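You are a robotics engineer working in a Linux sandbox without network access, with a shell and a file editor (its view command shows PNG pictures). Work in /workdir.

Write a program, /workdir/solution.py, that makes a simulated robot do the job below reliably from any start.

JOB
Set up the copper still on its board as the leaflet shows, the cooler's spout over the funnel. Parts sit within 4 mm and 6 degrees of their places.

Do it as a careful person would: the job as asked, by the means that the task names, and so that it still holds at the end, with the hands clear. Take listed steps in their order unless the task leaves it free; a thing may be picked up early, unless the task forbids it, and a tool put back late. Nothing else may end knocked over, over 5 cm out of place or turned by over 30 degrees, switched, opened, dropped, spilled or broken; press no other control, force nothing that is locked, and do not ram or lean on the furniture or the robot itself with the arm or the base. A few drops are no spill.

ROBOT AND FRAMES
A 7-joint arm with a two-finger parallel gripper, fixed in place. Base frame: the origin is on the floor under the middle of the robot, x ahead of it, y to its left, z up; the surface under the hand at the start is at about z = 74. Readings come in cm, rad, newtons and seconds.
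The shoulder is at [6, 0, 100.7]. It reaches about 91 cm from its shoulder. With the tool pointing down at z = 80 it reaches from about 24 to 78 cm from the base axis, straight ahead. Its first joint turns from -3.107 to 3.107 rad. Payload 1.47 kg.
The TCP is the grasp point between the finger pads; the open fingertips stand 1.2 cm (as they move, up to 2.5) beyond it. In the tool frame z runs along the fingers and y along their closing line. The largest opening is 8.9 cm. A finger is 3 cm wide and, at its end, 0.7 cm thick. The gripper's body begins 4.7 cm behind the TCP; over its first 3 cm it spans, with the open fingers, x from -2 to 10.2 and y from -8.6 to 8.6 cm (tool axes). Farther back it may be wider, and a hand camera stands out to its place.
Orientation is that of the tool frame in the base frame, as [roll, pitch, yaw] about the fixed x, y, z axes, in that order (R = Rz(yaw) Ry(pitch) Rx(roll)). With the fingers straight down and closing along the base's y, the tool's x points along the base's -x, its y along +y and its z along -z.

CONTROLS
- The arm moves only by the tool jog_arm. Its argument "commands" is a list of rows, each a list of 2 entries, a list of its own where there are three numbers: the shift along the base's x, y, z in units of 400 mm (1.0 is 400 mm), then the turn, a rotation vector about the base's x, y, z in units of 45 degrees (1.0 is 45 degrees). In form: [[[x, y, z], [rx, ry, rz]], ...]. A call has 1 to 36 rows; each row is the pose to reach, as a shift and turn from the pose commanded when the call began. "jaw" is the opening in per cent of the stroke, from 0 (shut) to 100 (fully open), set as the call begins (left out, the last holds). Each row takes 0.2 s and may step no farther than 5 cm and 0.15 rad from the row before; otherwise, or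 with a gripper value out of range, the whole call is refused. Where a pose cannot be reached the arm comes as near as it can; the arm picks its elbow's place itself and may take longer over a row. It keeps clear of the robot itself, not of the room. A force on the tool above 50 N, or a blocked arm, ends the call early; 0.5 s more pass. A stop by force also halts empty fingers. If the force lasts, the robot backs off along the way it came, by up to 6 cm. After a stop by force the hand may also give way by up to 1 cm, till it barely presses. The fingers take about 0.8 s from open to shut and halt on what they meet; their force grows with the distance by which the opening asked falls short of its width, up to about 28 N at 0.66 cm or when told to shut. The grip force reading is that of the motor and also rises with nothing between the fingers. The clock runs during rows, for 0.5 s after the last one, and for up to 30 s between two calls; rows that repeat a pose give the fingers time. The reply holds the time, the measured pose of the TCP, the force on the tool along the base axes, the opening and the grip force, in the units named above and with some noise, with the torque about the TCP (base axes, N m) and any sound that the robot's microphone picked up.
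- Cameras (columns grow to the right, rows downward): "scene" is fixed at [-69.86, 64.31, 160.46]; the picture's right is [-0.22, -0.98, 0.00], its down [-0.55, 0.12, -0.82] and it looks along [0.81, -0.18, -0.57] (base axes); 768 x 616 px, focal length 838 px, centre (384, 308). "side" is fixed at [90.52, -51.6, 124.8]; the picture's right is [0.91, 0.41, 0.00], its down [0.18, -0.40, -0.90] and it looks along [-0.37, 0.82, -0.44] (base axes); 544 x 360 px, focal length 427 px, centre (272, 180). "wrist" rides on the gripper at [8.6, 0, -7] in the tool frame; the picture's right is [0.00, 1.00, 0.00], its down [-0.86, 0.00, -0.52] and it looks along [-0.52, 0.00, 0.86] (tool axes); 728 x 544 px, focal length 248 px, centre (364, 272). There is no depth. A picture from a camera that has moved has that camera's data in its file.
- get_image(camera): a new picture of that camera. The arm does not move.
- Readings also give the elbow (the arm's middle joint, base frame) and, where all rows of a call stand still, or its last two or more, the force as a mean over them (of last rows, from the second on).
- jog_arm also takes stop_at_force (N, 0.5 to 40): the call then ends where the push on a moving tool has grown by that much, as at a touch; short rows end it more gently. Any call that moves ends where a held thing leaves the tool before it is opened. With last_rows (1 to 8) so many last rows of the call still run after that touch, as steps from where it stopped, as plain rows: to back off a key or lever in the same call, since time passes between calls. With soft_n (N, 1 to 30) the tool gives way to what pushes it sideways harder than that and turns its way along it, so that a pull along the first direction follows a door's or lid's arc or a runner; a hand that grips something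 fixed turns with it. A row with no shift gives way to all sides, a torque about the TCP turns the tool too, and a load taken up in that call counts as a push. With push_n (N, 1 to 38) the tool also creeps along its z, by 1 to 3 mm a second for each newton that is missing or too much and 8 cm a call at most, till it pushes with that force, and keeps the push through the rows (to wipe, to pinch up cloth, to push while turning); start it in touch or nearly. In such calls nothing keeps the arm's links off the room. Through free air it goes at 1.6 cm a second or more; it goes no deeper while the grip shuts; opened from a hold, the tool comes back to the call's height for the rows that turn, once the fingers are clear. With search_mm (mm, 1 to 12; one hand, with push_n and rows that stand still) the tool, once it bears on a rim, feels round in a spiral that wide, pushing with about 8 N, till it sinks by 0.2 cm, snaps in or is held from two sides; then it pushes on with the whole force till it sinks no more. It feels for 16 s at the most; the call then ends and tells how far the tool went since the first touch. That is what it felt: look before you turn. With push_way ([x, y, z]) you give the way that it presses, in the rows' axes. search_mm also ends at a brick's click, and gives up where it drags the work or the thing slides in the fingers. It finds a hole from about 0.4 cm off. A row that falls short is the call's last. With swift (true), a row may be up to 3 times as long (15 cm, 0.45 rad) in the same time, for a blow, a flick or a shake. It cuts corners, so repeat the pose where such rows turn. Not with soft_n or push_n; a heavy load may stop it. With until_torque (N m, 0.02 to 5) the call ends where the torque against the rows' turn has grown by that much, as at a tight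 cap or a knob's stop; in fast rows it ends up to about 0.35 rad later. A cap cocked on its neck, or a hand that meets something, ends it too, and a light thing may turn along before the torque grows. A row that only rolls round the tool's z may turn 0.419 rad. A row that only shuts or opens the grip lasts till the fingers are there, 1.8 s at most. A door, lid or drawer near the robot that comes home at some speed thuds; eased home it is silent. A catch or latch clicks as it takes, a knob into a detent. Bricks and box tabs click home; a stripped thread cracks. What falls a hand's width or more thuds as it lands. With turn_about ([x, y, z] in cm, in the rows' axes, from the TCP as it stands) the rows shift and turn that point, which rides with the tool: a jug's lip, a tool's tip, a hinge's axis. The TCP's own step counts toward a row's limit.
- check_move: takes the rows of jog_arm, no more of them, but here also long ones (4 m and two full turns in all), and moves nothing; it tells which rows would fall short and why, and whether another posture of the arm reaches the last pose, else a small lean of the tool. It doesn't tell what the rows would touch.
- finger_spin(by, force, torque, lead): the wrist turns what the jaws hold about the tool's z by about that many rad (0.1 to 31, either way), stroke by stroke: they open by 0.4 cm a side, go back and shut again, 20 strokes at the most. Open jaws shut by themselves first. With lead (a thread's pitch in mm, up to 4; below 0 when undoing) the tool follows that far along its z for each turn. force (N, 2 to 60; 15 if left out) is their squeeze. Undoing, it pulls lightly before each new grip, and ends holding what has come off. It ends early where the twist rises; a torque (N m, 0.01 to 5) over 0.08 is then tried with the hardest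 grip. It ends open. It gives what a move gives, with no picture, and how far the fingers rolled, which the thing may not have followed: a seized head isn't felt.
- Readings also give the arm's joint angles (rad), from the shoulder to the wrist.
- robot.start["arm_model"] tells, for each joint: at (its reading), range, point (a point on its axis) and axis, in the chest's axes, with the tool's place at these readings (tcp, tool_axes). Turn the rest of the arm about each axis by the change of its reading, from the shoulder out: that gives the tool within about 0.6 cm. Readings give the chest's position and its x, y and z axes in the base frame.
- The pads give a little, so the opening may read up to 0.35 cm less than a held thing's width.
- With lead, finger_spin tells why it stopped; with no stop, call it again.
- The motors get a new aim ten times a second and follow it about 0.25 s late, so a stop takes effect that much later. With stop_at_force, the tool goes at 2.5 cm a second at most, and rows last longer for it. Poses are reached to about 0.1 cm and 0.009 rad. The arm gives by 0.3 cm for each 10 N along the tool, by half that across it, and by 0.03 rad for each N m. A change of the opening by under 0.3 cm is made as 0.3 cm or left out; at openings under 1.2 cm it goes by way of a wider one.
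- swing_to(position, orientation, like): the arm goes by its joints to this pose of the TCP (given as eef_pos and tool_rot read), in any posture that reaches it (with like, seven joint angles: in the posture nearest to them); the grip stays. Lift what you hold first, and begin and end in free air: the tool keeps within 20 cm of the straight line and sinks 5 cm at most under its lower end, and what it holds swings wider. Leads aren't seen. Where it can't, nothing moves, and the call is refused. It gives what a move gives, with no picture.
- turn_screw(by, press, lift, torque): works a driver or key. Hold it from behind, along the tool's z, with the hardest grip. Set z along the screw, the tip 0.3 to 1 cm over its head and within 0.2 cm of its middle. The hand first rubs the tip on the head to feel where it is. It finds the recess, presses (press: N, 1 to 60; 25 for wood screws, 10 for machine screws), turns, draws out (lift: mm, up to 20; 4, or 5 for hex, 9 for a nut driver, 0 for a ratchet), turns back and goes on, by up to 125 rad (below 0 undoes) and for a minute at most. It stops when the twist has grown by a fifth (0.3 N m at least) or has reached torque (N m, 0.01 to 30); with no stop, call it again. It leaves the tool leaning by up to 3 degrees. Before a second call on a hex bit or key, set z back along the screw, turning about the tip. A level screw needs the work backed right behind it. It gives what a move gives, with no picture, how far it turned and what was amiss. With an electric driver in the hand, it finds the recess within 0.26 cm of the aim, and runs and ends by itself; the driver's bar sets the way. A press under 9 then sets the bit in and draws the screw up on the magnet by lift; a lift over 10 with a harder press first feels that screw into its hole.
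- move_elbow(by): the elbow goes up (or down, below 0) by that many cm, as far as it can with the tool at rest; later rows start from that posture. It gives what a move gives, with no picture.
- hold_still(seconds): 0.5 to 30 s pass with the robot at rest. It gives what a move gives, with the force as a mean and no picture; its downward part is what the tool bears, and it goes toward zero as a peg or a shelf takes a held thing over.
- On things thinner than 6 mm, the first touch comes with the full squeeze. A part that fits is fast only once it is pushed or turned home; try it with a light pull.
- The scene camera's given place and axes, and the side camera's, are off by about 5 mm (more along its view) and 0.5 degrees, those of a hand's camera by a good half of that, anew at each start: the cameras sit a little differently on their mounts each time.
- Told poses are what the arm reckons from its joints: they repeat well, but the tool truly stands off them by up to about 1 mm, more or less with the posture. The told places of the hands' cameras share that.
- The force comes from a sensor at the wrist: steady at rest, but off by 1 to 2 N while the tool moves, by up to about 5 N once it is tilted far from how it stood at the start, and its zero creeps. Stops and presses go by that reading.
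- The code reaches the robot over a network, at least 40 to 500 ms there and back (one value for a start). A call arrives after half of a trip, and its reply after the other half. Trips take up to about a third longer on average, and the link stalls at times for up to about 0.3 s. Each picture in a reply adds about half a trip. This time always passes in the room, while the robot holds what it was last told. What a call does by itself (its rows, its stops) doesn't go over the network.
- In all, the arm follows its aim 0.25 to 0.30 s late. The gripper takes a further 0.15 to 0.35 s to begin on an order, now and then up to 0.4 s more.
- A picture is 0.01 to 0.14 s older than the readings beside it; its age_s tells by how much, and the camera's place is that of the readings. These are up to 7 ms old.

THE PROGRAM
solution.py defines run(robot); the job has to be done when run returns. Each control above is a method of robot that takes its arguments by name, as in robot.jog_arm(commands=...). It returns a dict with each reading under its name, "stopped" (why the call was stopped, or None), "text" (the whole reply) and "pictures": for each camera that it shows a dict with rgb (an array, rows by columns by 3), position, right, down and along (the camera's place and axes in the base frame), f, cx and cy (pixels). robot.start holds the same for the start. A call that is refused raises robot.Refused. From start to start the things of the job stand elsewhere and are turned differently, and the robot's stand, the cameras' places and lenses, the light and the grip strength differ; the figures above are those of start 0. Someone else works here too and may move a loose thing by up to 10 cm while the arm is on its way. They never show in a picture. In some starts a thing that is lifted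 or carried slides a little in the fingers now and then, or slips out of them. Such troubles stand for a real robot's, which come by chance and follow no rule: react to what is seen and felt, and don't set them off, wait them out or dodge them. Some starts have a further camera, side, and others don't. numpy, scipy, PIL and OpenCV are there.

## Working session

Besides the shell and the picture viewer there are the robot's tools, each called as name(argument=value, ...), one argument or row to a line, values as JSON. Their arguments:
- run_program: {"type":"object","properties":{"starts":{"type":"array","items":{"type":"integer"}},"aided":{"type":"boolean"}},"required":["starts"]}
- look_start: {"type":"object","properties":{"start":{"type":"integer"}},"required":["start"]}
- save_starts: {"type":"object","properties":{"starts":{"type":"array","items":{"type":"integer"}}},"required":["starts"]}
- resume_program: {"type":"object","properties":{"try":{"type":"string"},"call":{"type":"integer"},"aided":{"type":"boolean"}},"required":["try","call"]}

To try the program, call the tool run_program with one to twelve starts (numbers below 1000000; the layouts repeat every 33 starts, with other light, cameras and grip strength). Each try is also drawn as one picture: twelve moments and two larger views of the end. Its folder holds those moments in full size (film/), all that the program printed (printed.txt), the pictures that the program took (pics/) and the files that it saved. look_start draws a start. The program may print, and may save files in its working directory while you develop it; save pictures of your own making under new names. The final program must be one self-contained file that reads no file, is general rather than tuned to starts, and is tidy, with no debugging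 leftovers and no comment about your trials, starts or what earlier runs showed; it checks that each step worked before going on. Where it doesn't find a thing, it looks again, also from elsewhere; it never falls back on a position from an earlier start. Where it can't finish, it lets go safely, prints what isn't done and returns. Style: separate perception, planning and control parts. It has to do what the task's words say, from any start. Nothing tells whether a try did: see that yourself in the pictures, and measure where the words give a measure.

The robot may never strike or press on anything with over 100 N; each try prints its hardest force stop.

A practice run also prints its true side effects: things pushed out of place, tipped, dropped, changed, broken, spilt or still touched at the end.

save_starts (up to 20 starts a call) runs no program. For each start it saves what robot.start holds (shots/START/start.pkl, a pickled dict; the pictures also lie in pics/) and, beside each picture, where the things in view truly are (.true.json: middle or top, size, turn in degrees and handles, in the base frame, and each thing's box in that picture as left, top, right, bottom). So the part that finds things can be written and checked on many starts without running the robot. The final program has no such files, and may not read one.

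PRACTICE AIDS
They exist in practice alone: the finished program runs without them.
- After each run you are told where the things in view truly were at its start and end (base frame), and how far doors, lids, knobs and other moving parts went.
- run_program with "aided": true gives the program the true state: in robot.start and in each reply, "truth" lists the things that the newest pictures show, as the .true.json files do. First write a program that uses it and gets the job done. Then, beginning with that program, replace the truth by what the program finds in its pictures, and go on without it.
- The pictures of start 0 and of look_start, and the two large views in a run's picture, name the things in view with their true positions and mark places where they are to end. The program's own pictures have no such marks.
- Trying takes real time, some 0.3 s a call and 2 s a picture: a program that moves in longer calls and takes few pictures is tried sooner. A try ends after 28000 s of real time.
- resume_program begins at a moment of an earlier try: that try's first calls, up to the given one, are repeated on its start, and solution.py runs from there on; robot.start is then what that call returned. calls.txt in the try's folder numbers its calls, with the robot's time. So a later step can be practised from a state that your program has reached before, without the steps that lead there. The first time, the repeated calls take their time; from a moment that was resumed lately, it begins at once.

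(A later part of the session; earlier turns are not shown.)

```bash
cd /workdir; cat src/e_find.py
```

```text
SURE = 0.68
LIKELY = 0.47
GONE = 0.33
SWIVELS = {'stand': np.pi / 4, 'bucket': np.pi}
SEARCH_ORDER = (('board', 'leaflet', 'pedestal', 'dish'), ('pot', 'bucket', 'stand', 'cradle', 'pipe'),
                ('helmet', 'coil', 'column', 'burner', 'basket', 'flask', 'rack', 'funnel', 'thermometer', 'wick'))


class Overview:
    """The colours in several pictures, laid over a square of the bench, in which things are sought."""

    def __init__(self, pictures, middle, reach, cell=0.5):
        self.pictures, self.cell = pictures, cell
        side = steps(reach, cell)
        self.form = (len(side), len(side))
        self.places = grid(side + middle[0], side + middle[1], [BENCH])
        self.unexplained = pictures
        self._pixels, self._layers = {}, {}

    def explain(self, things):
        """Leaves out the pixels that show things that are known."""
        self.unexplained = [picture.leaving_out(without(things, 'rack')) for picture in self.unexplained]
        self._layers = {}

    def _samples(self, colour, height):
        """For each picture and each cell at this height: the likeness to the colour, and whether it is shown."""
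        if height not in self._pixels:
            self._pixels[height] = [picture.pixels(picture.project(self.places + height * UP)) for picture in self.pictures]
        pixels = self._pixels[height]
        return (np.float32([picture.likeness(colour)[at] for picture, at in zip(self.pictures, pixels)]) / 127,
                np.float32([picture.usable.ravel()[at] for picture, at in zip(self.unexplained, pixels)]))

    def layer(self, colour, height):
        """How much each cell at this height has the colour, over all the pictures that show it."""
        if (colour, height) not in self._layers:
            likeness, shown = self._samples(colour, height)
            self._layers[colour, height] = ((likeness * shown).sum(0) / (shown.sum(0) + 1.0)).reshape(self.form)
        return self._layers[colour, height]

    def clear_layer(self, colour, floor):
        """How much each cell looks like bare bench or board, or at least unlike the colour, in its barest picture."""
        if ('clear', colour, floor) not in self._layers:
            bare, shown = self._samples('wood' if floor > 1 else 'bench', floor)
            clear = np.maximum(bare, -0.7 * self._samples(colour, floor)[0] - 0.1)
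            self._layers['clear', colour, floor] = (np.where(shown, clear, -1).max(0) * shown.any(0)).reshape(self.form)
        return self._layers['clear', colour, floor]

    def _mean_over(self, layers, offsets):
        """For each cell, the mean of the layers at these offsets from it."""
        total = np.zeros(self.form, np.float32)
        rows, cols = self.form
        for layer, (i, j) in zip(layers, np.round(offsets[:, :2] / self.cell).astype(int)):
            if abs(i) < rows and abs(j) < cols:
                total[max(-i, 0):rows - max(i, 0), max(-j, 0):cols - max(j, 0)] += \
                    layer[max(i, 0):rows + min(i, 0), max(j, 0):cols + min(j, 0)]
        return total.ravel() / len(offsets)

    def scores(self, shape, rest, floor):
        """How well the colours fit a thing that rests like this, with its middle over each cell and bare floor round it."""
        points, normals, colours = shape.skin(shape.grain)
        outer = (normals @ rest[2, :3] > -0.3) & (points @ rest[2, :3] < 12)
        outer[outer] = ~shape.hides((points + 0.1 * normals)[outer], apply(inverse(rest), 200 * UP), 0.3)
        points = apply(rest, points) - apply(rest, shape.middle) * [1, 1, 0]
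        heights = np.round((points[outer, 2] + floor) / 0.7) * 0.7
        inside = self._mean_over([self.layer(*key) for key in zip(colours[outer], heights)], points[outer])
        if floor > 1:
            inside -= 0.7 * self._mean_over([self.layer('wood', height) for height in heights], points[outer])
        foot = outline_of((points[points[:, 2] < 8, None] + circle(1.0, 0, 8)).reshape(-1, 3))
        halo = along_outline(foot, shape.grain)
        names, counts = np.unique(colours[outer], return_counts=True)
        return inside + 0.5 * self._mean_over([self.clear_layer(names[counts.argmax()], floor)] * len(halo), halo)

    def bench_outline(self):
        """The outline of all that looks like bare bench."""
        grey = np.uint8((self.layer('bench', 0) > 0.25) & (np.linalg.norm(self.places[:, :2], axis=1) > 27).reshape(self.form))
        grey = cv2.morphologyEx(grey, cv2.MORPH_OPEN, np.ones((round(3 / self.cell),) * 2, np.uint8))
        labels = cv2.connectedComponents(cv2.dilate(grey, np.ones((round(12 / self.cell),) * 2, np.uint8)))[1].ravel()
        largest = 1 + np.argmax(np.bincount(labels, minlength=2)[1:])
        return outline_of(self.places[(labels == largest) & (grey.ravel() > 0)])

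    def spots(self, shape, rests, floors, count):
        """The likeliest spots, each with its score and with the poses there, the likeliest first.

        `floors` is the height of what a thing would rest on in each cell, or NaN.
        """
        scores = np.full((len(rests), len(floors)), -np.inf, np.float32)
        for floor in np.unique(floors[np.isfinite(floors)]):
            for row, rest in zip(scores, rests):
                row[floors == floor] = self.scores(shape, rest, floor)[floors == floor]
        for index in best_apart(self.places, scores.max(0), count, 1.5 + 0.5 * shape.size):
            near = np.flatnonzero(np.linalg.norm(self.places - self.places[index], axis=1) < 1.6)
            cells, best = near[scores[:, near].argmax(1)], scores[:, near].max(1)
            yield best.max(), [shifted(rests[k], self.places[cells[k]] + floors[cells[k]] * UP - apply(rests[k], shape.middle) * [1, 1, 0])
                               for k in np.argsort(-best) if best[k] > best.max() - 0.45 / np.sqrt(shape.size)]


def all_yaws(name, rests):
    """The rests at as many turns about the vertical as it takes to tell them apart."""
    turned_rests = []
    for rest in rests:
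        on_end = abs(rest[2, 2]) > 0.99
        count = 1 if on_end and (name in SWIVELS or not has_yaw(name)) else max(5 * SHAPES[name].size, 16)
        turned_rests += [pose(rotation=rot_z(a)) @ rest for a in 2 * np.pi * spread(count)]
    return turned_rests


def depth_in(outline, places):
    """For each place, how far it lies inside a convex outline."""
    sides = unit(np.roll(outline, -1, 0) - outline)
    offsets = places[:, None, :2] - outline
    return (sides[:, 0] * offsets[..., 1] - sides[:, 1] * offsets[..., 0]).min(1)


def outline_of(places):
    return cv2.convexHull(np.float32(places[:, :2]))[:, 0]


def over(name, things, places):
    """For each place, whether it lies over the board or the rack."""
    if name not in things:
        return np.zeros(len(places), bool)
    return SHAPES[name].distance(apply(inverse(things[name]), places) * [1, 1, 0] + 0.5 * UP) < 0


def in_range(places, beyond):
    distance = np.linalg.norm(places[:, :2] - SHOULDER[:2], axis=1)
    return (distance > 14) & (distance < 91 + beyond)


class Watch:
    """Keeps track of where the things are.

    `field` outlines what looks like the bench, `bench` the part of it that is known to bear things.
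    `placed` names the parts that have been seen in their seats, `dim` those that show poorly there.
    """

    def __init__(self, tool, raw):
        self.mount = Mount(inverse(tool) @ camera_pose(raw))
        self.things, self.certainty, self.last_seen = {}, {}, {}
        self.field = self.bench = None
        self.placed, self.dim = set(), set()

    def board_bearing(self, scene):
        """Roughly where the board lies, as seen from the shoulder."""
        overview = Overview([Picture(scene, Mount())], SHOULDER, 95, 1.0)
        floors = np.where(in_range(overview.places, 0), 0, np.nan)
        _, frames = next(overview.spots(SHAPES['board'], all_yaws('board', [np.eye(4)])[::2], floors, 1))
        return heading(frames[0][:3, 3] - SHOULDER)

    def fit(self, name, frame, pictures, reach=1.2):
        """Fits a thing near this pose, resting as the pose has it; legs and a spout are sought anew in several pictures only."""
        shape, blockers = SHAPES[name], blockers_of(self.things, name, frame)
        pictures = best_views(pictures, shape, frame)
        tipped = 0.08 * (0.05 < lean_of(frame) < 3.1)
        freedom = [0.3, 0.3, 0.02 + tipped, tipped, tipped, 0.1 * (has_yaw(name) or tipped > 0)]
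        sighting = track(shape, frame, pictures, shifted(frame, grid(*[steps(reach, reach / 7)] * 2, [0])), freedom, blockers)
        if name in SWIVELS and len(pictures) > 1:
            sighting = refine(shape, swivel(shape, sighting.frame, pictures, SWIVELS[name], blockers), pictures, freedom, blockers, reaches=(2, 1.5))
            body, limbs = shape.body_and_limbs
            seen = refine(limbs, sighting.frame, pictures, np.zeros(6), [*blockers, (body, sighting.frame)], reaches=(1.5,))
            sighting.support = min(sighting.support, 0.3 + seen.support)
        sighting.colour = colour_match(shape, sighting.frame, pictures, blockers)
        return sighting

    def follow(self, name, pictures, reach=1.2):
        return self.fit(name, self.things[name], pictures, reach)

    def at_seat(self, name, seat, pictures):
        """The best fit of a part that sits in its seat, or askew on the seat's rim."""
        level = self.vouch(name, self.fit(name, seat, pictures, 0.4), pictures, True)
        if level.score > SURE:
            return level
        shape, blockers = SHAPES[name], blockers_of(self.things, name, seat)
        tilts = [turned(seat, rot_of([x, y, 0]), seat[:3, 3]) for x, y in grid(steps(0.36, 0.12), steps(0.36, 0.12))]
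        options = np.vstack([shifted(tilted, grid(steps(0.8, 0.4), steps(0.8, 0.4), np.arange(0, 1.7, 0.4))) for tilted in tilts])
        pictures = best_views(pictures, shape, seat)
        askew = track(shape, seat, pictures, options, [0.3, 0.3, 0.3, 0.08, 0.08, 0.05 * has_yaw(name)], blockers)
        askew.colour = colour_match(shape, askew.frame, pictures, blockers)
        return askew if self.vouch(name, askew, pictures, True).score > max(level.score + 0.12, LIKELY) else level

    def is_free(self, name, frame):
        """Whether no other thing takes up the room of this one."""
        points = apply(frame, SHAPES[name].skin(1.0)[0])
        return all(SHAPES[other].distance(apply(inverse(place), points)).min() > -0.6
                   for other, place in self.things.items() if other not in (name, 'board', 'rack', 'cradle', 'leaflet'))

    def vouch(self, name, sighting, pictures, seated=False):
        """Takes from a part's sighting the support that it owes to other things; in its seat, to the board's rings."""
        if name not in STEP_OF or name == 'pipe' or (seated and (STEP_OF[name].base != 'board' or 'board' not in self.things)):
            return sighting
        shape, frame = SHAPES[name], sighting.frame
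        others = {'board': self.things['board']} if seated else without(self.things, name, 'rack')
        rests = [picture.leaving_out(others) for picture in best_views(pictures, shape, frame)]
        own = refine(shape, frame, rests, np.zeros(6), blockers_of(self.things, name, frame), reaches=(1.5,))
        sighting.support = min(sighting.support, 0.08 + own.support * min(1, own.count / (0.4 * sighting.count + 1)))
        if not seated and over('board', self.things, apply(frame, shape.middle[None]))[0]:
            sighting.colour = min(sighting.colour, 0.2)
        return sighting

    def _fits_at(self, name, frames, pictures):
        """Fits the few poses at one spot whose outlines the pictures show best."""
        shape = SHAPES[name]
        reach = max(1.2, 0.13 * shape.size)
        if name == 'leaflet':
            frames = [frame for frame in frames if frame[:3, 1] @ (frame[:3, 3] - SHOULDER) > 0]
        if len(frames) > 3:
            pictures, shifts = best_views(pictures, shape, frames[0]), grid(*[steps(reach, reach / 4)] * 2, [0])
            frames = sorted(frames[:60], key=lambda frame: -edge_scores(shape, frame, pictures, shifted(frame, shifts), slack=1).max())
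        return [self.fit(name, frame, pictures, reach) for frame in frames[:3]]

    def seek(self, name, overview, rests, on_board):
        """The best sighting of a thing in any of these rests, either on the board or anywhere beside it."""
        shape, places = SHAPES[name], overview.places
        floors = np.where(on_board, 1.55, 0.4 * over('rack', self.things, places))
        floors[(over('board', self.things, places) != on_board) | ~in_range(places, 0.6 * shape.size)
               | (depth_in(self.field, places) < -1)] = np.nan
        best, top = Sighting(), -1
        for score, frames in overview.spots(shape, all_yaws(name, rests), floors, 5):
            top = max(top, score)
            if score < top - (0.05 if best.score > SURE else 0.3):
                break
            for sighting in self._fits_at(name, frames, overview.pictures):
                if sighting.score > best.score and self.is_free(name, sighting.frame):
                    best = max(best, self.vouch(name, sighting, overview.pictures), key=lambda each: each.score)
        return best

    def _sight(self, name, overview, ways):
        """The best sighting of a thing where it last stood, or in its first few ways: upright, tipped over, and both on the board."""
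        last = self.things.get('cradle') if name == 'pipe' else self.last_seen.get(name)
        best = Sighting()
        if last is not None and apply(last, SHAPES[name].skin(1.0)[0])[:, 2].min() < BENCH + 2.5:
            best = self.vouch(name, self.fit(name, last, overview.pictures, 2.0), overview.pictures)
            best = best if self.is_free(name, best.frame) else Sighting()
        options = [(False, False), (True, False), (False, True), (True, True)][:ways if name in STEP_OF else 1]
        for tipped, on_board in options:
            if (tipped or name != 'pipe') and best.score < SURE + 0.12 * (not tipped and not on_board):
                other = self.seek(name, overview, rests_of(name) if tipped else [pose(0.4 * UP * (name == 'cradle'))], on_board)
                best = other if other.score > best.score + 0.04 * tipped else best
        return best

    def find(self, names, pictures, middle, reach, ways):
        """Seeks these things round a place, with all four ways also in their seats, and notes those that it finds."""
        overview = Overview(pictures, middle, reach, 0.5 if min(SHAPES[name].size for name in names) < 5 else 1.0)
        self.forget(*names)
        overview.explain(self.things)
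        for name in sorted(names, key=lambda name: STEPS.index(STEP_OF[name]) if name in self.placed else -1):
            best = Sighting()
            if ways == 4 and name in STEP_OF and {'board', *STEP_OF[name].bases} <= set(self.things):
                best = self.at_seat(name, seat_of(STEP_OF[name], self.things), pictures)
            elsewhere = self._sight(name, overview, ways) if best.score < SURE else Sighting()
            if name in self.placed and max(elsewhere.score - 0.2, GONE + 0.05) < best.score < SURE:
                self.things[name], self.certainty[name] = best.frame, SURE
                self.dim.add(name)
            elif max(best.score, elsewhere.score) > LIKELY - 0.12 * (ways == 1):
                self.note(name, max(best, elsewhere, key=lambda each: each.score))
            if name in self.things and name != 'cradle':
                overview.explain({name: self.things[name]})

    def note(self, name, sighting):
        self.things[name], self.certainty[name] = sighting.frame, sighting.score

    @property
    def missing(self):
        return [name for group in SEARCH_ORDER for name in group if name not in self.things]

    def forget(self, *names):
        self.last_seen.update({name: self.things[name] for name in names if name in self.things})
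        self.things = without(self.things, *names)

    def find_all(self, pictures, middle):
        """Finds the things, the plainest first, and with them how the camera sits."""
        self.field = Overview(pictures, middle, 75, 1.0).bench_outline()
        for group in SEARCH_ORDER:
            self.find(group, pictures, middle, 66, 1 + (group is SEARCH_ORDER[-1]))
            if self.things:
                self.things = calibrate(self.things, pictures, self.mount)
                for picture in pictures:
                    picture.mask_hand()
        for name in list(self.things):
            self.certainty[name] = self.follow(name, pictures, 0.3).score
            if self.certainty[name] < LIKELY:
                self.forget(name)
        feet = [apply(frame, SHAPES[name].skin(1.0)[0]) for name, frame in self.things.items() if self.certainty[name] > SURE]
        self.bench = outline_of(np.vstack([middle] + [points[points[:, 2] < BENCH + 1] for points in feet]))

    def check(self, name, pictures):
        """The sighting of a thing where it is thought to be, or None if the pictures show too little of that place."""
        shape, frame, blockers = SHAPES[name], self.things[name], blockers_of(self.things, name)
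        clear = []
        for picture in best_views(pictures, shape, frame):
            if picture.shows(apply(frame, shape.skin(2 * shape.grain)[0])).mean() > 0.4:
                outline = apply(frame, shape.outline(apply(inverse(frame), picture.eye), shape.size / 15)[0])
                if in_sight(picture, outline, blockers).mean() > 0.55:
                    clear.append(picture)
        if not clear:
            return None
        sighting = refine(shape, frame, clear, [0.1, 0.1, 0.02, 0, 0, 0.01 * has_yaw(name)], blockers, reaches=(3, 1.5))
        sighting.colour = colour_match(shape, sighting.frame, clear, blockers)
        return self.vouch(name, sighting, clear, True) if sighting.count >= 25 else None

    def gone(self, pictures, names):
        """Those of the things that the pictures show not to be where they were, and that bear no part that still is."""
        sightings = {name: self.check(name, pictures) for name in names}
        gone = [name for name, sighting in sightings.items() if sighting and sighting.score < GONE - 0.18 * (name in self.dim)]
        borne = [step for step in STEPS if sightings.get(step.part) and step.part not in gone and misfit(step, self.things) < 2]
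        return [name for name in gone if not any(name in step.bases for step in borne)]

    def in_hand(self, step, picture, grasp):
        """Fits the held part, which may have slid or swung in the fingers since it was grasped.

        One picture hardly tells a slide from a swing, so each counts only where it fits clearly better.
        """
        self.things[step.part] = frame = picture.tool @ inverse(grasp)
        shape, axes, loose = SHAPES[step.part], picture.tool[:3, :3], step.grip.pinch or step.grip.spins == 1
        hold = {'axes': axes, 'pivot': apply(grasp, [0, 0, fingertip(step.grip.width) - 1.2])}
        firm = np.array([0.2, 0.08 if step.grip.pinch else 0.03, 0.05, 0.05 if loose else 0.008, 0.008, 0.04 if loose else 0.008])
        best = refine(shape, frame, [picture], firm, **hold)
        slides = grid(steps(0.8, 0.2), [0], np.arange(-0.6, 2.1, 0.2)) @ axes.T
        for turns, extra, margin in (([(0, 0, 0)], [0.1, 0, 0.3, 0, 0, 0], 0.11),
                                     (grid(steps(0.36 * loose, 0.12), steps(0.36, 0.12), [0]), [0.1, 0, 0.3, 0.03 * loose, 0.06, 0], 0.2)):
            swung = [turned(frame, rot_of(axes @ turn), apply(frame, hold['pivot'])) for turn in turns]
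            fit = track(shape, frame, [picture], np.vstack([shifted(each, slides) for each in swung]), firm + extra, **hold)
            best = fit if fit.support > best.support + margin else best
        return best

    def settle(self, name, picture):
        """Corrects a thing's place by a little, if the picture shows enough of it."""
        freedom = [0.04, 0.04, 0.01, 0, 0, 0.003 * has_yaw(name)]
        fit = refine(SHAPES[name], self.things[name], [picture], freedom, blockers_of(self.things, name))
        if fit.count > 25 and fit.support > 0.45:
            self.things[name] = fit.frame
        return fit
```

```bash
cd /workdir; cat src/f_plan.py
```

```text
# ======================================================================================
# Planning
# ======================================================================================

TILTS = np.radians([0, 10, -10, 20, -20, 30, -30, 38, 45, -45, 52, 60, -60, 68, -68, 78])
STAND_OFF = 7.0
LIFT = 3.0
ROUTE_MARGIN = 2.5
LEAST_GAP = 0.28
FREE_HEIGHT = BENCH + 17


def gaps(things, points, horizon=3.0):
    """For each point, the distance to the bench or the nearest thing, up to `horizon`."""
    flat = points.reshape(-1, 3)
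    nearest = np.minimum(flat[:, 2] - BENCH, horizon)
    low, high = flat.min(0) - horizon, flat.max(0) + horizon
    for name, frame in things.items():
        shape = SHAPES[name]
        middle = apply(frame, shape.middle)
        if np.linalg.norm(middle - np.clip(middle, low, high)) < shape.size:
            near = np.flatnonzero(((flat - middle) ** 2).sum(1) < (shape.size + horizon) ** 2)
            nearest[near] = np.minimum(nearest[near], shape.distance(apply(inverse(frame), flat[near])))
    return nearest.reshape(points.shape[:-1])


def finger_gap(things, tools, opening):
    return gaps(things, apply_each(tools, finger_points(opening, links=False)), 1.2).min(-1)


def robot_gap(things, tools, joints, opening, load=None):
    """For each pose, how far the hand, the arm and the load (points in the tool frame) are from everything."""
    points = finger_points(opening) if load is None else np.vstack([finger_points(opening), load])
    spheres, radii = arm_spheres(joints)
    return np.min([gaps(things, apply_each(tools, points)).min(1),
                   gaps(things, apply_each(tools, BODY_POINTS), 3.4).min(1) - 0.3,
                   (gaps(things, spheres, 11.0) - radii).min(1)], axis=0)


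def backed_off(tools, by):
    return shifted(tools, -by * tools[..., :3, 2])


def separation(a, b):
    """The distance and the angle between two poses."""
    return np.linalg.norm(a[:3, 3] - b[:3, 3]), np.linalg.norm(vector_of(b[:3, :3] @ a[:3, :3].T))


class Line:
    """A straight move of the tool."""

    def __init__(self, start, end):
        self.start, self.end = start, end

    def at(self, share):
        turn = vector_of(self.end[:3, :3] @ self.start[:3, :3].T)
        return pose(self.start[:3, 3] * (1 - share) + self.end[:3, 3] * share, rot_of(turn * share) @ self.start[:3, :3])

    def count(self, step, turn):
        """How many steps of at most this length and this turn the move takes."""
        marks = [self.at(share) for share in np.linspace(0, 1, 7)]
        parts = np.array([separation(a, b) for a, b in zip(marks, marks[1:])])
        return max(1, int(np.ceil(6 * (parts / [step, turn]).max())))

    def sampled(self, step=2.0, turn=0.12):
        return np.array([self.at(share) for share in np.linspace(0, 1, self.count(step, turn) + 1)])


class Sweep(Line):
    """A move that goes round the shoulder and keeps an upright load upright."""

    def __init__(self, start, end):
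        super().__init__(start, end)
        self.first, self.last = to_polar(start), to_polar(end)

    def at(self, share):
        return from_polar(self.first * (1 - share) + self.last * share)


def plan_line(things, start, end, joints, opening, least=LEAST_GAP / 2):
    """The joint angles at the end of a straight move, or None if the move is not free."""
    tools = Line(start, end).sampled(1.2)
    track = joints_along(tools, joints)
    if track is None or robot_gap(things, tools, track, opening).min() < least:
        return None
    return track[-1]


def route_options(start, end, lowest):
    """Ways from one pose to another, the shortest first: up, across and down."""
    first, last = to_polar(start), to_polar(end)
    options = []
    for height in np.arange(max(min(first[2], last[2]), lowest), 126, 3.0):
        for reach in (95, 76, 66, 56, 46):
            if reach < 95 and reach > max(first[1], last[1]):
                continue
            vias = [np.r_[p[0], np.clip(p[1], 30 if reach < 95 else 0, reach), max(p[2], height), p[3:]] for p in (first, last)]
            marks = [start, from_polar(vias[0]), from_polar(vias[1]), end]
            length = sum(separation(a, b)[0] for a, b in zip(marks, marks[1:]))
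            options.append((length + 0.2 * height, marks))
    for _, marks in sorted(options, key=lambda option: option[0]):
        yield [Sweep(a, b) for a, b in zip(marks, marks[1:]) if max(separation(a, b)) > 0.01]


def plan_route(things, start, end, joints, opening, load=None, lowest=0.0):
    """Free sweeps between two poses and the joint angles after them, or None."""
    ends = np.array([start, end])
    hand = np.vstack([finger_points(opening), BODY_POINTS] + ([] if load is None else [load]))
    end_gaps = robot_gap(things, ends, np.array([joints, usual_joints(ends[1:])[0][0]]), opening, load)
    if max(separation(start, end)) <= 0.01:
        return [], joints
    for legs in route_options(start, end, lowest):
        tools = np.vstack([leg.sampled() for leg in legs])
        away = np.linalg.norm(tools[:, None, :2, 3] - ends[:, :2, 3], axis=2)
        needed = np.minimum((end_gaps - 0.4 * np.abs(end_gaps) + 0.25 * away).min(1), ROUTE_MARGIN)
        if (gaps(things, apply_each(tools, hand)).min(1) < needed).any():
            continue
        track = joints_along(tools, joints)
        if track is not None and (robot_gap(things, tools, track, opening, load) >= needed).all():
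            return legs, track[-1]
    return None


def open_width(grip, spare):
    return min(grip.width + 2 * spare, FULL_OPENING)


def attitudes(grip):
    """The tool's possible orientations on a part, each with a cost, the best first."""
    found = []
    for tilt in TILTS:
        for roll in grip.rolls:
            for flip in (0, np.pi) if grip.fold < SPINS or grip.pinch else (0,):
                rotation = rot_of(np.multiply(grip.roll_axis, roll)) @ rot_y(-tilt) @ DOWN @ rot_z(flip)
                camera_low = max(0.0, -rotation[2, 0])
                found.append((abs(tilt) * (2.2 if grip.pinch else 1.2) + camera_low + 1.5 * abs(roll - grip.rolls[0]), rotation))
    return sorted(found, key=lambda attitude: attitude[0])


def grasps_at(step, rotation):
    """The tool poses on a part that have this orientation, with a cost for a poor hold, the best first."""
    grip, tip = step.grip, fingertip(step.grip.width)
    band = np.linspace(*grip.band, 16)
    spots = grid([0] if grip.pinch or grip.spins == 1 else steps(1.0, 0.5), np.arange(0.1, 2.3, 0.15))
    grasps = poses(band.mean(0) - np.c_[spots[:, 0], 0 * spots[:, 0], tip - spots[:, 1]] @ rotation.T, rotation)
    sinks = np.arange(0, 2.01, 0.1)
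    local = ((band - sinks[:, None, None] * UP)[None] - grasps[:, None, None, :3, 3]) @ rotation
    borne = (np.abs(local[..., 0]) < PAD_HALF_WIDTH - 0.1) & (local[..., 2] < tip - 0.1) & (local[..., 2] > tip - 3.0)
    length = borne[:, 0].mean(1) * np.linalg.norm(band[-1] - band[0])
    depth = borne.any(2).mean(1)
    cost = 1.5 * np.maximum(0, 1 - length / 1.2) + 1.5 * (1 - depth) + 0.15 * np.abs(spots[:, 0]) + 0.02 * spots[:, 1]
    free = length > 0.3
    fingers = finger_points(grip.width)
    hand = np.vstack([fingers + np.sign(fingers) * [0, 0.6 if grip.pinch else 0.2, 0],
                      finger_points(open_width(grip, 0.9)), BODY_POINTS])
    grasps = pose(rotation=rot_z(grip.phase)) @ grasps
    free &= SHAPES[step.part].distance(apply_each(grasps, hand)).min(1) > 0.13
    order = [index for index in np.argsort(cost) if free[index]]
    return grasps[order], cost[order]


def posture_costs(things, tools, rise, opening):
    """For each tool pose: how awkward it is to get there, to rise and to back off; infinite where it cannot."""
    marks = np.vstack([tools, backed_off(tools, STAND_OFF), shifted(tools, rise * UP)])
    joints, reached = usual_joints(marks)
    cost = (0.12 * np.abs(joints[:, 6]) + 0.25 * np.abs(joints[:, 4]) + 0.6 * np.maximum(0, np.abs(joints[:, 6]) - 2.0)
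            + 2.0 * np.maximum(0, 0.85 - joints[:, 3]) + 2.0 * np.maximum(0, joints[:, 3] - 2.9))
    reached &= np.abs([to_polar(tool)[3] for tool in marks]) < 2.9
    spheres, radii = arm_spheres(joints)
    gap = np.minimum(gaps(things, apply_each(marks, BODY_POINTS)).min(1) - 0.3, (gaps(things, spheres, 10.0) - radii).min(1))
    gap = np.minimum(gap, gaps(things, apply_each(marks, finger_points(opening)[-60:])).min(1) + 1.0)
    cost += 0.5 * np.maximum(0, 2.0 - gap)
    return np.where(reached & (gap > 0.3), cost, np.inf).reshape(3, -1).max(0)


def crowding_costs(things, tools, grip):
    """A cost for fingers that come close to other things; infinite where they would touch."""
    gap = np.minimum(finger_gap(things, tools, grip.width), finger_gap(things, tools, open_width(grip, 0.5)))
    room = finger_gap(things, tools, open_width(grip, 0.9))
    return np.where(gap > LEAST_GAP, 0.25 * (2.4 - gap - room) + 2.0 * np.maximum(0, 0.45 - gap), np.inf)


@dataclass
class Transfer:
    """How a part is moved: the tool's poses where it is taken and where it is let go."""
    step: Step
    pick: np.ndarray
    place: np.ndarray
    grasp: np.ndarray
    opening: float = 0.0
    route: list = None

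    @property
    def goal(self):
        return self.place @ inverse(self.grasp)

    def regrasp(self, grasp):
        self.place, self.grasp = self.goal @ grasp, grasp


def lift_of(step, things):
    """How far the part is raised straight up when it is taken."""
    home = STEP_OF[step.part]
    seated = np.linalg.norm(things[step.part][:2, 3] - apply(things['board'], home.place)[:2]) < 4
    return home.rise if seated else LIFT


def transfer_options(step, things):
    """Pairs of a way to take the part and a way to set it down, the best first."""
    grip, others = step.grip, without(things, step.part)
    ends = ((things[step.part], lift_of(step, things)), (seat_of(step, things), step.rise))
    turns = poses(np.zeros((grip.spins, 3)), [rot_z(a) for a in 2 * np.pi * np.arange(grip.spins) / grip.spins])
    index = np.arange(grip.spins)
    matching = np.where((index[:, None] - index) * grip.fold % grip.spins == 0, 0, np.inf)
    options = []
    for base_cost, rotation in attitudes(grip):
        while options and options[0][0] < base_cost + 1.0:
            yield options.pop(0)[1]
        grasps, hold_costs = grasps_at(step, rotation)
        if not len(grasps):
            continue
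        sides = []
        for frame, height in ends:
            tools = frame @ turns @ grasps[:, None]
            costs = np.tile(posture_costs(others, tools[0], height, grip.width), (len(grasps), 1))
            usable = np.isfinite(costs[0])
            if not usable.any():
                break
            costs[:, usable] += crowding_costs(others, tools[:, usable], grip)
            sides.append((tools, costs))
        else:
            (picks, pick_costs), (places, place_costs) = sides
            total = base_cost + hold_costs[:, None, None] + pick_costs[:, :, None] + place_costs[:, None] + matching
            for _ in range(6):
                g, i, j = np.unravel_index(np.argmin(total), total.shape)
                if np.isfinite(total[g, i, j]):
                    options.append((total[g, i, j], Transfer(step, picks[g, i], places[g, j], turns[i] @ grasps[g])))
                    total[:, i] += 0.3
                    total[:, :, j] += 0.3
                    total[:, i, j] = np.inf
            options.sort(key=lambda option: option[0])
    yield from (option[1] for option in options)


def load_points(part, grasp):
    return apply(inverse(grasp), SHAPES[part].skin(1.3)[0])


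def widest_opening(things, tool, grip):
    """As wide an opening as the things around the fingers leave room for."""
    tools = np.array([backed_off(tool, by) for by in (0, 1.5, 3)])
    widths = [open_width(grip, spare) for spare in ((0.45,) if grip.deeper else (1.2, 0.9, 0.7, 0.5))]
    room = [min(finger_gap(things, tools, width).min(), 0.6) for width in widths]
    return next(width for width, gap in zip(widths, room) if gap >= max(room) - 0.1)


def can_set_down(transfer, things, tool, joints):
    """Whether the held part can be carried from this pose to its place, and let go there."""
    step = transfer.step
    hover = shifted(transfer.place, step.rise * UP)
    way = plan_route(things, tool, hover, joints, step.grip.width, load_points(step.part, transfer.grasp))
    at = way if way is None else plan_line(things, hover, transfer.place, way[1], step.grip.width)
    clear = backed_off(transfer.place, STAND_OFF)
    return at is not None and plan_line(things, transfer.place, clear, at, open_width(step.grip, 0.5)) is not None


def plan_transfer(step, things, tool, joints, tries=40):
    """The best transfer of which every move is free, or None."""
    others = without(things, step.part)
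    for transfer, _ in zip(transfer_options(step, things), range(tries)):
        transfer.opening = widest_opening(others, transfer.pick, step.grip)
        ready, lifted = backed_off(transfer.pick, STAND_OFF), shifted(transfer.pick, lift_of(step, things) * UP)
        way = plan_route(things, tool, ready, joints, transfer.opening, lowest=FREE_HEIGHT)
        if way is None:
            continue
        transfer.route, at = way
        at = plan_line(others, ready, transfer.pick, at, transfer.opening)
        at = at if at is None else plan_line(others, transfer.pick, lifted, at, step.grip.width)
        if at is not None and can_set_down(transfer, others, lifted, at):
            return transfer
    return None


def built_before(step, things):
    """Where the things will be when it is this step's turn."""
    return {**things, **{earlier.part: things['board'] @ pose(earlier.place) for earlier in STEPS[:STEPS.index(STEP_OF[step.part])]}}


def free_spots(part, things, bench, near, rest=np.eye(4)):
    """Poses in which a part can stand on the bench with room round it, the handiest first."""
    if part == 'pipe':
        return [things['cradle']] if 'cradle' in things else []
    places = grid(*[middle + steps(64, 2.0) for middle in SHOULDER[:2]], [BENCH + 9])
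    distance = np.linalg.norm(places[:, :2] - SHOULDER[:2], axis=1)
    places = places[(distance > 32) & (distance < 62) & (depth_in(bench, places) > 0.7 * SHAPES[part].size)]
    taken = np.vstack([apply(frame, SHAPES[name].skin(2.0)[0]) for name, frame in things.items()])
    room = np.array([np.linalg.norm(taken[:, :2] - place[:2], axis=1).min() for place in places]) - SHAPES[part].size
    places, room = places[room > 1.5] * [1, 1, 0] + BENCH * UP, room[room > 1.5]
    merit = np.minimum(room, 8) - 0.1 * np.linalg.norm(places[:, :2] - near[:2], axis=1)
    return [shifted(rest, places[index]) for index in best_apart(places, merit, 3, 12)]


def plan_aside(part, things, bench, tool, joints, helps, rests=(np.eye(4),)):
    """A transfer that sets a part aside so that `helps` holds for the things afterwards, or None."""
    step = STEP_OF[part]
    for rest in rests:
        for spot in free_spots(part, things, bench, things[part][:3, 3], rest):
            free_turn = part != 'pipe' and (step.grip.fold == 1 or lean_of(rest) > 0.1)
            for yaw in np.arange(6 if free_turn else 1) * np.pi / 3:
                goal = turned(spot, rot_z(yaw), spot[:3, 3])
                transfer = plan_transfer(step.aside(goal), things, tool, joints, 12)
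                if transfer is not None and helps({**things, part: goal}):
                    return transfer
    return None


def can_do(step, things):
    """Whether a step could be done with the things standing like this."""
    tool = from_polar([heading(things[step.part][:3, 3] - SHOULDER), 40, BENCH + 42, 0, 0, 0])
    return plan_transfer(step, things, tool, usual_joints(tool[None])[0][0], 20) is not None


def plan_next(step, things, bench, tool, joints):
    """The transfer that does a step; else one that clears a neighbour away or gives the part a better stand."""
    transfer = plan_transfer(step, things, tool, joints)
    place = things[step.part][:3, 3]
    loose = {other.part: np.linalg.norm(things[other.part][:3, 3] - place) - SHAPES[other.part].size
             for other in steps_left(things) if other.part != step.part and other.part in things}
    near = [name for name in sorted(loose, key=loose.get) if loose[name] < 12][:4]
    for group in [[name] for name in near] + [near[:count] for count in range(2, len(near) + 1)]:
        if transfer is None and can_do(step, without(things, *group)):
            transfer = plan_aside(group[0], things, bench, tool, joints, lambda later: can_do(step, without(later, *group[1:])))
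    return transfer or plan_aside(step.part, things, bench, tool, joints, lambda later: can_do(step, later),
                                  [np.eye(4), *rests_of(step.part)])


def plan_early(step, things, bench, tool, joints):
    """A transfer that fetches a part now if the still, as it grows, would bar the way to it; else None."""
    def in_reach(now):
        return can_do(step, built_before(step, now))

    far = np.linalg.norm(things[step.part][:2, 3] - SHOULDER[:2]) > 60
    return plan_aside(step.part, things, bench, tool, joints, in_reach) if far and not in_reach(things) else None


def plan_set_down(transfer, things, bench, tool, joints):
    """A transfer that leaves the part in the hand on a free spot, or None."""
    step, grasp = transfer.step, transfer.grasp
    for spot in free_spots(step.part, things, bench, tool[:3, 3]):
        yaws = [0] if step.part == 'pipe' else steps(np.pi, np.pi / 8)
        goals = np.array([turned(spot, rot_z(yaw), spot[:3, 3]) for yaw in yaws])
        costs = posture_costs(things, goals @ grasp, LIFT, step.grip.width) + crowding_costs(things, goals @ grasp, step.grip)
        for index in np.argsort(costs)[:3]:
            option = Transfer(step.aside(goals[index]), transfer.pick, goals[index] @ grasp, grasp)
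            if np.isfinite(costs[index]) and can_set_down(option, things, tool, joints):
                return option
    return None


def survey_views(bearing, side):
    """Polar poses from which the camera sees the whole bench, round the board's bearing."""
    rows = [(-0.6, 57, 104, 0, -0.55), (0, 57, 104, 0, -0.55), (0.6, 57, 104, 0, -0.55), (0.65, 35, 102, 0, -0.4),
            (0, 33, 102, 0, -0.4), (-0.65, 35, 102, 0, -0.4), (0, 48, 97, -1.9, -0.1), (0, 48, 97, 1.9, -0.1)]
    return [np.array([bearing + side * offset, distance, height, side * twist, 0, lean]) for offset, distance, height, twist, lean in rows]


def other_views(bearing):
    """Polar poses that look at the bench from elsewhere and from nearer."""
    rows = [(offset, 34, 95, twist, -0.3) for offset, twist in ((-1.1, 0), (-0.65, 1.2), (-0.2, -1.2), (0.2, 1.2), (0.65, -1.2), (1.1, 0))]
    rows += [(offset, 62, 102, 0, -0.5) for offset in (1.0, 0.3, -0.3, -1.0)]
    return [np.array([bearing + offset, distance, height, twist, 0, lean]) for offset, distance, height, twist, lean in rows]


def views_of(place, height=19.0):
    """Polar poses that look at one place from three sides."""
    bearing, distance = heading(place - SHOULDER), np.linalg.norm(place[:2] - SHOULDER[:2])
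    top = place[2] + height
    if distance > 64:
        far = min((distance - 64) / 24, 1.0)
        return [np.array([bearing + side * 0.16, 65 + 8 * far, top + 1, -side * 0.6, 0, -0.38 - 0.22 * far]) for side in (0, 1, -1)]
    return [np.array([bearing, max(distance + 2, 31), top, twist, 0, -0.35]) for twist in (0, 1.5, -1.5)]


def plan_view(things, view, tool, joints, opening, load=None):
    """A way to a polar pose, or to the lowest free one above it; None if there is none."""
    for rise in np.arange(0, 25, 3.0):
        goal = from_polar(view + [0, 0, rise, 0, 0, 0])
        posture, reached = usual_joints(goal[None])
        if reached[0] and robot_gap(things, goal[None], posture, opening, load)[0] > 2.9:
            way = plan_route(things, tool, goal, joints, opening, load, FREE_HEIGHT)
            if way is not None:
                return way[0]
    return None
```

```bash
cd /workdir; cat src/g_control.py
```

```text
# ======================================================================================
# Control
# ======================================================================================

TOUCH = 4.0
ROWS_PER_CALL = 36
SEATED = 0.3
NUDGES = np.vstack([np.zeros(3), circle(0.22, 0, 6), np.zeros(3), circle(0.42, 0, 6)])
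MOST_MOVES = 8
MOST_SETBACKS = 40


class Setback(Exception):
    """A move did not do what it was meant to do; `place` is where to look for the cause."""

    def __init__(self, text, place=None):
        super().__init__(text)
        self.place = place


class Arm:
    """The robot's controls, in poses and cm."""

    def __init__(self, robot):
        self.robot, self.reading = robot, robot.start

    @property
    def twisted(self):
        """Whether the elbow or the wrist has wandered far from the usual posture."""
        return abs(self.joints[2]) > 1.2 or abs(self.joints[4]) > 1.4

    @property
    def tool(self):
        return pose(self.reading['eef_pos'], Rotation.from_euler('xyz', self.reading['tool_rot']).as_matrix())

    @property
    def joints(self):
        return np.array(self.reading['joint angles'])

    @property
    def opening(self):
        return self.reading['opening']

    def _call(self, control, **arguments):
        try:
            self.reading = control(**arguments)
        except self.robot.Refused as refusal:
            raise Setback(f'the robot refused a move ({refusal})') from None

    def jog(self, tools, opening=None, **options):
        """Passes through the poses, one to a row; returns why it stopped early, if it did."""
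        if opening is not None:
            options['jaw'] = float(np.clip(100 * opening / FULL_OPENING, 0, 100))
        for first in range(0, len(tools), ROWS_PER_CALL):
            now = self.tool
            rows = [[((tool[:3, 3] - now[:3, 3]) / 40).tolist(), (vector_of(tool[:3, :3] @ now[:3, :3].T) / (np.pi / 4)).tolist()]
                    for tool in tools[first:first + ROWS_PER_CALL]]
            self._call(self.robot.jog_arm, commands=rows, **options)
            if self.reading['stopped']:
                return self.reading['stopped']
        return None

    def glide(self, legs, step=4.4, turn=0.13, opening=None):
        """Runs along the legs, slowing down at the ends of each."""
        calls = [[]]
        for leg in legs:
            count = leg.count(step, turn) + 2
            speeds = np.minimum(1, 0.35 * np.minimum(np.arange(count) + 1, count - np.arange(count)))
            if calls[-1] and len(calls[-1]) + count > ROWS_PER_CALL:
                calls.append([])
            calls[-1] += [leg.at(share) for share in np.cumsum(speeds) / speeds.sum()]
        for tools in calls:
            stopped = self.jog(tools or [self.tool], opening)
            if stopped or (tools and separation(self.tool, tools[-1])[0] > 1.0):
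                raise Setback(f'the arm did not get through ({stopped})')

    def move_to(self, tool, step=2.0):
        self.glide([Line(self.tool, tool)], step, 0.08)

    def feel_along(self, marks, force=TOUCH):
        """Goes through (pose, step) marks until it touches something; tells why it stopped on the way."""
        starts = [self.tool] + [tool for tool, _ in marks]
        tools = [row for start, (end, step) in zip(starts, marks) for row in Line(start, end).sampled(step, 0.03)[1:]]
        return self.jog(tools, stop_at_force=force)

    def swing_to(self, tool):
        """Goes to a pose in free air with the elbow up and the wrist untwisted."""
        angles = Rotation.from_matrix(tool[:3, :3]).as_euler('xyz')
        self._call(self.robot.swing_to, position=tool[:3, 3].tolist(), orientation=angles.tolist(),
                   like=usual_joints(tool[None])[0][0].tolist())

    def set_opening(self, opening):
        self.jog([self.tool], opening)

    def photo(self, mount):
        return Picture(self.robot.get_image(camera='wrist')['pictures']['wrist'], mount, self.tool, self.opening)


class Lookout:
    """Takes the hand's camera to where it sees the things."""

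    def __init__(self, arm, watch):
        self.arm, self.watch = arm, watch
        self.bearing = to_polar(arm.tool)[0]

    def photo(self):
        return self.arm.photo(self.watch.mount)

    def go_to(self, view):
        """Goes to a polar pose, or a free one above it; tells whether there was a way."""
        legs = plan_view(self.watch.things, view, self.arm.tool, self.arm.joints, self.arm.opening)
        if legs is not None:
            self.arm.glide(legs)
        return legs is not None

    def photos_from(self, views):
        pictures = []
        for view in views:
            if self.arm.twisted:
                self.untwist()
            if self.go_to(view):
                pictures.append(self.photo())
        return pictures

    def untwist(self, things=None, load=None):
        """Brings the arm into its usual posture, high over everything."""
        arm = self.arm
        high = np.array([to_polar(arm.tool)[0], 42, BENCH + 46 + 8 * (load is not None), 0, 0, -0.3 * (load is None)])
        legs = plan_view(things or self.watch.things, high, arm.tool, arm.joints, arm.opening, load)
        if legs is not None:
            arm.glide(legs)
        else:
            arm.jog(Line(arm.tool, shifted(arm.tool, max(high[2] - arm.tool[2, 3], 1.0) * UP)).sampled(2.0)[1:])
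        if arm.tool[2, 3] < high[2] - 14:
            raise Setback('the arm cannot rise')
        arm.swing_to(from_polar(high))

    def survey(self):
        """Finds all the things at the start."""
        arm, watch = self.arm, self.watch
        arm.move_to(shifted(arm.tool, UP * max(0, BENCH + 33 - arm.tool[2, 3])), 4.0)
        arm.swing_to(from_polar([self.bearing, 48, BENCH + 33, 0, 0, -0.5]))
        self.bearing = watch.board_bearing(arm.robot.start['pictures']['scene'])
        pictures = self.photos_from(survey_views(self.bearing, 1 if to_polar(arm.tool)[0] < self.bearing else -1))
        watch.find_all(pictures, self.middle)
        if 'board' in watch.things:
            self.bearing = heading(watch.things['board'][:3, 3] - SHOULDER)
        self._find_missing(pictures, self.middle, 66, 2)
        if self.wanted:
            self._find_missing(pictures + self.photos_from(other_views(self.bearing)), self.middle, 66, 4)

    @property
    def middle(self):
        return from_polar([self.bearing, 55, BENCH, 0, 0, 0])[:3, 3]

    @property
    def wanted(self):
        return [name for name in self.watch.missing if name == 'board' or name in STEP_OF]

    def _find_missing(self, pictures, middle, reach, ways):
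        """Seeks what is missing in the pictures, and takes a closer look at what they show only faintly."""
        watch = self.watch
        for _ in range(2):
            if watch.missing:
                watch.find(watch.missing, pictures, middle, reach, ways)
            faint = [name for name in watch.things if name in STEP_OF and watch.certainty[name] < SURE]
            for name in faint:
                pictures += self._look_closely(name, ways)
            if not set(faint) & set(self.wanted):
                return

    def _look_closely(self, name, ways):
        watch = self.watch
        place = apply(watch.things[name], SHAPES[name].middle)
        pictures = self.photos_from(views_of(place, 11 + SHAPES[name].size))
        if pictures:
            watch.find([name], pictures, place, 2 * SHAPES[name].size + 4, ways)
        watch.certainty[name] = SURE
        return pictures

    def search(self, place):
        """Checks the things round a place and seeks what is lost, there and then everywhere."""
        watch, pictures = self.watch, []
        for views, middle, reach in ((views_of(np.r_[place[:2], BENCH], 24), place, 26),
                                     (survey_views(self.bearing, 1), self.middle, 66), (other_views(self.bearing), self.middle, 66)):
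            pictures += self.photos_from(views)
            watch.forget(*watch.gone(pictures, watch.things))
            if pictures:
                self._find_missing(pictures, middle, reach, 4)
            if not self.wanted:
                return

    def expect(self, picture, names):
        """Raises a setback if the picture shows that any of these things has gone from its place."""
        gone = self.watch.gone([picture], names)
        if gone:
            place = self.watch.things[gone[0]][:3, 3]
            self.watch.forget(*gone)
            raise Setback(f'not where it was: the {", the ".join(gone)}', place)

    def check_placed(self, step, seat):
        """Sees how a part sits that has just been let go, from other sides too if there is doubt."""
        watch, part = self.watch, step.part
        pictures = [self.photo()]
        watch.note(part, watch.at_seat(part, seat, pictures))
        if watch.certainty[part] < LIKELY + 0.05 or misfit(step, watch.things) > 0.7 or part == 'bucket':
            pictures += self.photos_from(views_of(apply(seat, SHAPES[part].middle), 11 + SHAPES[part].size))
            watch.note(part, watch.at_seat(part, seat, pictures))
        if watch.certainty[part] < GONE:
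            watch.forget(part)
            raise Setback(f'the {part} did not stay where it was put', seat[:3, 3])
        watch.certainty[part] = SURE
        if step.spot is None:
            watch.placed.add(part)


class Mover:
    """Takes a part, carries it and sets it down."""

    def __init__(self, arm, lookout):
        self.arm, self.lookout, self.watch = arm, lookout, lookout.watch
        self.transfer, self.grasp, self.grip_opening = None, None, 0.0

    @property
    def others(self):
        return without(self.watch.things, self.transfer.step.part)

    @property
    def holding(self):
        return self.transfer is not None and self.arm.opening > 0.25

    def move(self, transfer):
        if self._approach(transfer):
            self._take(transfer)
            self._deliver()

    def _approach(self, transfer):
        """Goes up to the part and looks at it; tells whether the plan still fits."""
        watch, part = self.watch, transfer.step.part
        self.arm.glide(transfer.route, opening=transfer.opening)
        picture, before = self.lookout.photo(), watch.things[part]
        sighting = watch.follow(part, [picture])
        distance, angle = separation(sighting.frame @ transfer.grasp, transfer.pick)
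        if sighting.score < LIKELY - 0.05 or (has_yaw(part) and distance > 0.5):
            watch.forget(part)
            raise Setback(f'the {part} is not where it was', before[:3, 3])
        watch.things[part] = sighting.frame
        self.lookout.expect(picture, without(watch.things, part, 'leaflet'))
        transfer.pick = sighting.frame @ transfer.grasp
        return distance < 0.5 and angle < 0.15

    def _take(self, transfer):
        arm, step, pick = self.arm, transfer.step, transfer.pick
        frame, lift, grip = self.watch.things[step.part], lift_of(step, self.watch.things), step.grip
        arm.feel_along([(backed_off(pick, 4.5), 0.5), (backed_off(pick, 0.6), 0.5), (backed_off(pick, -grip.deeper), 0.2)])
        reached = (arm.tool[:3, 3] - pick[:3, 3]) @ pick[:3, 2] > -0.3
        if reached:
            if grip.deeper:
                arm.move_to(shifted(arm.tool, 0.08 * UP))
            transfer.regrasp(inverse(frame) @ arm.tool)
            arm.set_opening(0)
        if not reached or abs(arm.opening - grip.width + 0.1) > min(0.6, 0.5 * grip.width):
            arm.set_opening(transfer.opening)
            arm.move_to(backed_off(pick, STAND_OFF))
            self.watch.forget(step.part)
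            raise Setback(f'the fingers missed the {step.part}', frame[:3, 3])
        self.transfer, self.grasp, self.grip_opening = transfer, transfer.grasp, arm.opening
        self.watch.placed.discard(step.part)
        arm.move_to(shifted(arm.tool, lift * UP), 1.0)

    def _check_hold(self):
        change, self.grip_opening = abs(self.arm.opening - self.grip_opening), self.arm.opening
        if not self.holding or change > 0.5:
            raise Setback(f'the {self.transfer.step.part} has slipped')

    def _deliver(self):
        arm, transfer = self.arm, self.transfer
        step = transfer.step
        self._check_hold()
        way = plan_route(self.others, arm.tool, shifted(transfer.place, step.rise * UP), arm.joints, arm.opening,
                         load_points(step.part, transfer.grasp))
        if way is None:
            raise Setback(f'there is no free way for the {step.part}')
        arm.glide(way[0], 3.2, 0.11)
        self._line_up()
        self._lower()
        seat = shifted(transfer.goal, (arm.tool - transfer.place)[:3, 3] * [1, 1, 0])
        self.watch.things[step.part] = seat
        self._let_go()
        self.lookout.check_placed(step, seat)

    def _line_up(self):
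        """Looks at the held part and its seat until it hangs right over it."""
        arm, watch, transfer = self.arm, self.watch, self.transfer
        step = transfer.step
        for _ in range(3):
            self._check_hold()
            picture = self.lookout.photo()
            spin = inverse(seat_of(step, watch.things))[:3, :3] @ transfer.goal[:3, :3]
            sighting = watch.in_hand(step, picture, self.grasp)
            if sighting.support < 0.33:
                if step.spot is None:
                    raise Setback(f'the {step.part} does not hang as it should')
                return
            watch.things[step.part] = sighting.frame
            transfer.grasp = inverse(sighting.frame) @ picture.tool
            self.lookout.expect(picture, step.bases)
            for base in step.bases:
                watch.settle(base, picture)
            transfer.place = seat_of(step, watch.things) @ pose(rotation=spin) @ transfer.grasp
            hover = shifted(transfer.place, step.rise * UP)
            distance, angle = separation(arm.tool, hover)
            if distance < 0.6 and angle < 0.06:
                return
            arm.move_to(hover)

    def _lower(self):
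        """Lowers the part till it touches; where it catches on a rim, tries again a little to the side."""
        arm, transfer = self.arm, self.transfer
        step = transfer.step
        short = self._feel_down(transfer.place)
        for nudge in NUDGES:
            if short < SEATED or step.spot is not None:
                return
            if not nudge.any():
                arm.move_to(shifted(transfer.place, step.rise * UP), 1.0)
                self._line_up()
            elif short < step.entry + 0.5:
                arm.move_to(shifted(arm.tool, 0.5 * UP), 0.5)
            else:
                break
            short = self._feel_down(shifted(transfer.place, nudge))
        if short < SEATED:
            return
        arm.move_to(shifted(transfer.place, step.rise * UP), 1.0)
        raise Setback(f'the {step.part} does not go into its place')

    def _feel_down(self, place):
        """Goes down to a pose, and on from each touch for as long as the part sinks; returns how far short it ends."""
        arm, step = self.arm, self.transfer.step
        short = arm.tool[2, 3] - place[2, 3]
        while True:
            marks = [(min(short, step.rise - 0.8), 0.4), (step.entry + 0.3, 0.4), (0.4, 0.15 + 0.03 * step.entry), (-0.8, 0.12)]
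            arm.feel_along([(shifted(place, height * UP), pace) for height, pace in marks if height <= short], 3.0)
            self._check_hold()
            before, short = short, arm.tool[2, 3] - place[2, 3]
            if short < SEATED or short > before - 0.15:
                return short
            place = shifted(place, (arm.tool - place)[:3, 3] * [1, 1, 0])

    def _let_go(self):
        arm = self.arm
        arm.set_opening(widest_opening(self.others, arm.tool, self.transfer.step.grip))
        self.transfer = None
        arm.move_to(backed_off(arm.tool, STAND_OFF), 1.6)

    def empty_hand(self):
        """Sets down what the hand still holds; forgets where a part is that it has lost."""
        arm, watch = self.arm, self.watch
        if self.holding:
            arm.set_opening(0)
        if self.holding:
            self.grip_opening = arm.opening
            if arm.twisted:
                self.lookout.untwist(self.others, load_points(self.transfer.step.part, self.transfer.grasp))
            transfer = plan_set_down(self.transfer, self.others, watch.bench, arm.tool, arm.joints)
            back = self.transfer.step.aside(self.transfer.pick @ inverse(self.transfer.grasp))
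            self.transfer = transfer or replace(self.transfer, step=back, place=self.transfer.pick)
            self._deliver()
        elif self.transfer is not None:
            watch.forget(self.transfer.step.part)
            self.transfer = None
            arm.move_to(shifted(arm.tool, LIFT * UP))


class Job:
    """Builds the still step by step, and deals with what goes wrong on the way."""

    def __init__(self, robot):
        self.arm = Arm(robot)
        self.watch = Watch(self.arm.tool, robot.start['pictures']['wrist'])
        self.lookout = Lookout(self.arm, self.watch)
        self.mover = Mover(self.arm, self.lookout)
        self.moves = dict.fromkeys(STEP_OF, 0)
        self.placings = dict.fromkeys(STEP_OF, 0)
        self.unchecked = list(STEPS)

    def _plan(self, planner, step):
        return planner(step, self.watch.things, self.watch.bench, self.arm.tool, self.arm.joints)

    def _fetch_early(self):
        while self.unchecked:
            step = self.unchecked.pop()
            transfer = self._plan(plan_early, step) if step.part in self.watch.things else None
            if transfer is not None:
                self.unchecked += [step] * (self.moves[step.part] < 2)
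                self.moves[step.part] += 1
                self.mover.move(transfer)

    def _next_step(self):
        left = steps_left(self.watch.things, [part for part, count in self.placings.items() if count > 2])
        return left[0] if left else None

    def _work(self):
        """Does the steps that are left; returns what keeps it from going on, if anything does."""
        if 'board' not in self.watch.things:
            return 'the board cannot be found'
        self._fetch_early()
        while step := self._next_step():
            if step.part not in self.watch.things:
                self.lookout.search(self.lookout.middle)
                if step.part not in self.watch.things:
                    return f'the {step.part} cannot be found'
                continue
            if self.moves[step.part] >= MOST_MOVES:
                return f'the {step.part} cannot be put in its place'
            self.moves[step.part] += 1
            if self.arm.twisted:
                self.lookout.untwist()
            transfer = self._plan(plan_next, step)
            if transfer is None:
                self.lookout.untwist()
                transfer = self._plan(plan_next, step)
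            if transfer is None:
                self.moves[step.part] += 2
                place = self.watch.things[step.part][:3, 3]
                self.watch.forget(step.part)
                raise Setback(f'the {step.part} cannot be reached', place)
            self.mover.move(transfer)
            self.placings[step.part] += misfit(step, self.watch.things) < 2
        self._inspect()
        return None

    def _inspect(self):
        """Looks the finished still over from both ends."""
        board = self.watch.things['board']
        for along in (RECEIVER, STILL):
            for picture in self.lookout.photos_from(views_of(apply(board, [along, 0, 0]), 36)[:1]):
                self.lookout.expect(picture, [*STEP_OF, 'board'])

    def run(self):
        trouble, obstacle = None, 'too much went wrong'
        for _ in range(MOST_SETBACKS):
            try:
                if self.watch.bench is None:
                    self.lookout.survey()
                elif trouble is not None:
                    self.mover.empty_hand()
                    self.lookout.search(trouble)
                obstacle = self._work()
                break
            except Setback as setback:
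                print(f'Setback: {setback}.')
                trouble = self.arm.tool[:3, 3] if setback.place is None else setback.place
        self._finish(obstacle)

    def _finish(self, obstacle):
        try:
            self.mover.empty_hand()
            self.lookout.go_to(np.array([to_polar(self.arm.tool)[0], 36, BENCH + 44, 0, 0, -0.3]))
        except Setback as setback:
            print(f'The hand could not be taken clear: {setback}.')
        left = [step.part for step in steps_left(self.watch.things)]
        if obstacle:
            print(f'Stopped: {obstacle}.')
        print(f'Not done: {", ".join(left)}.' if left else 'The still is set up.')


def run(robot):
    Job(robot).run()
```

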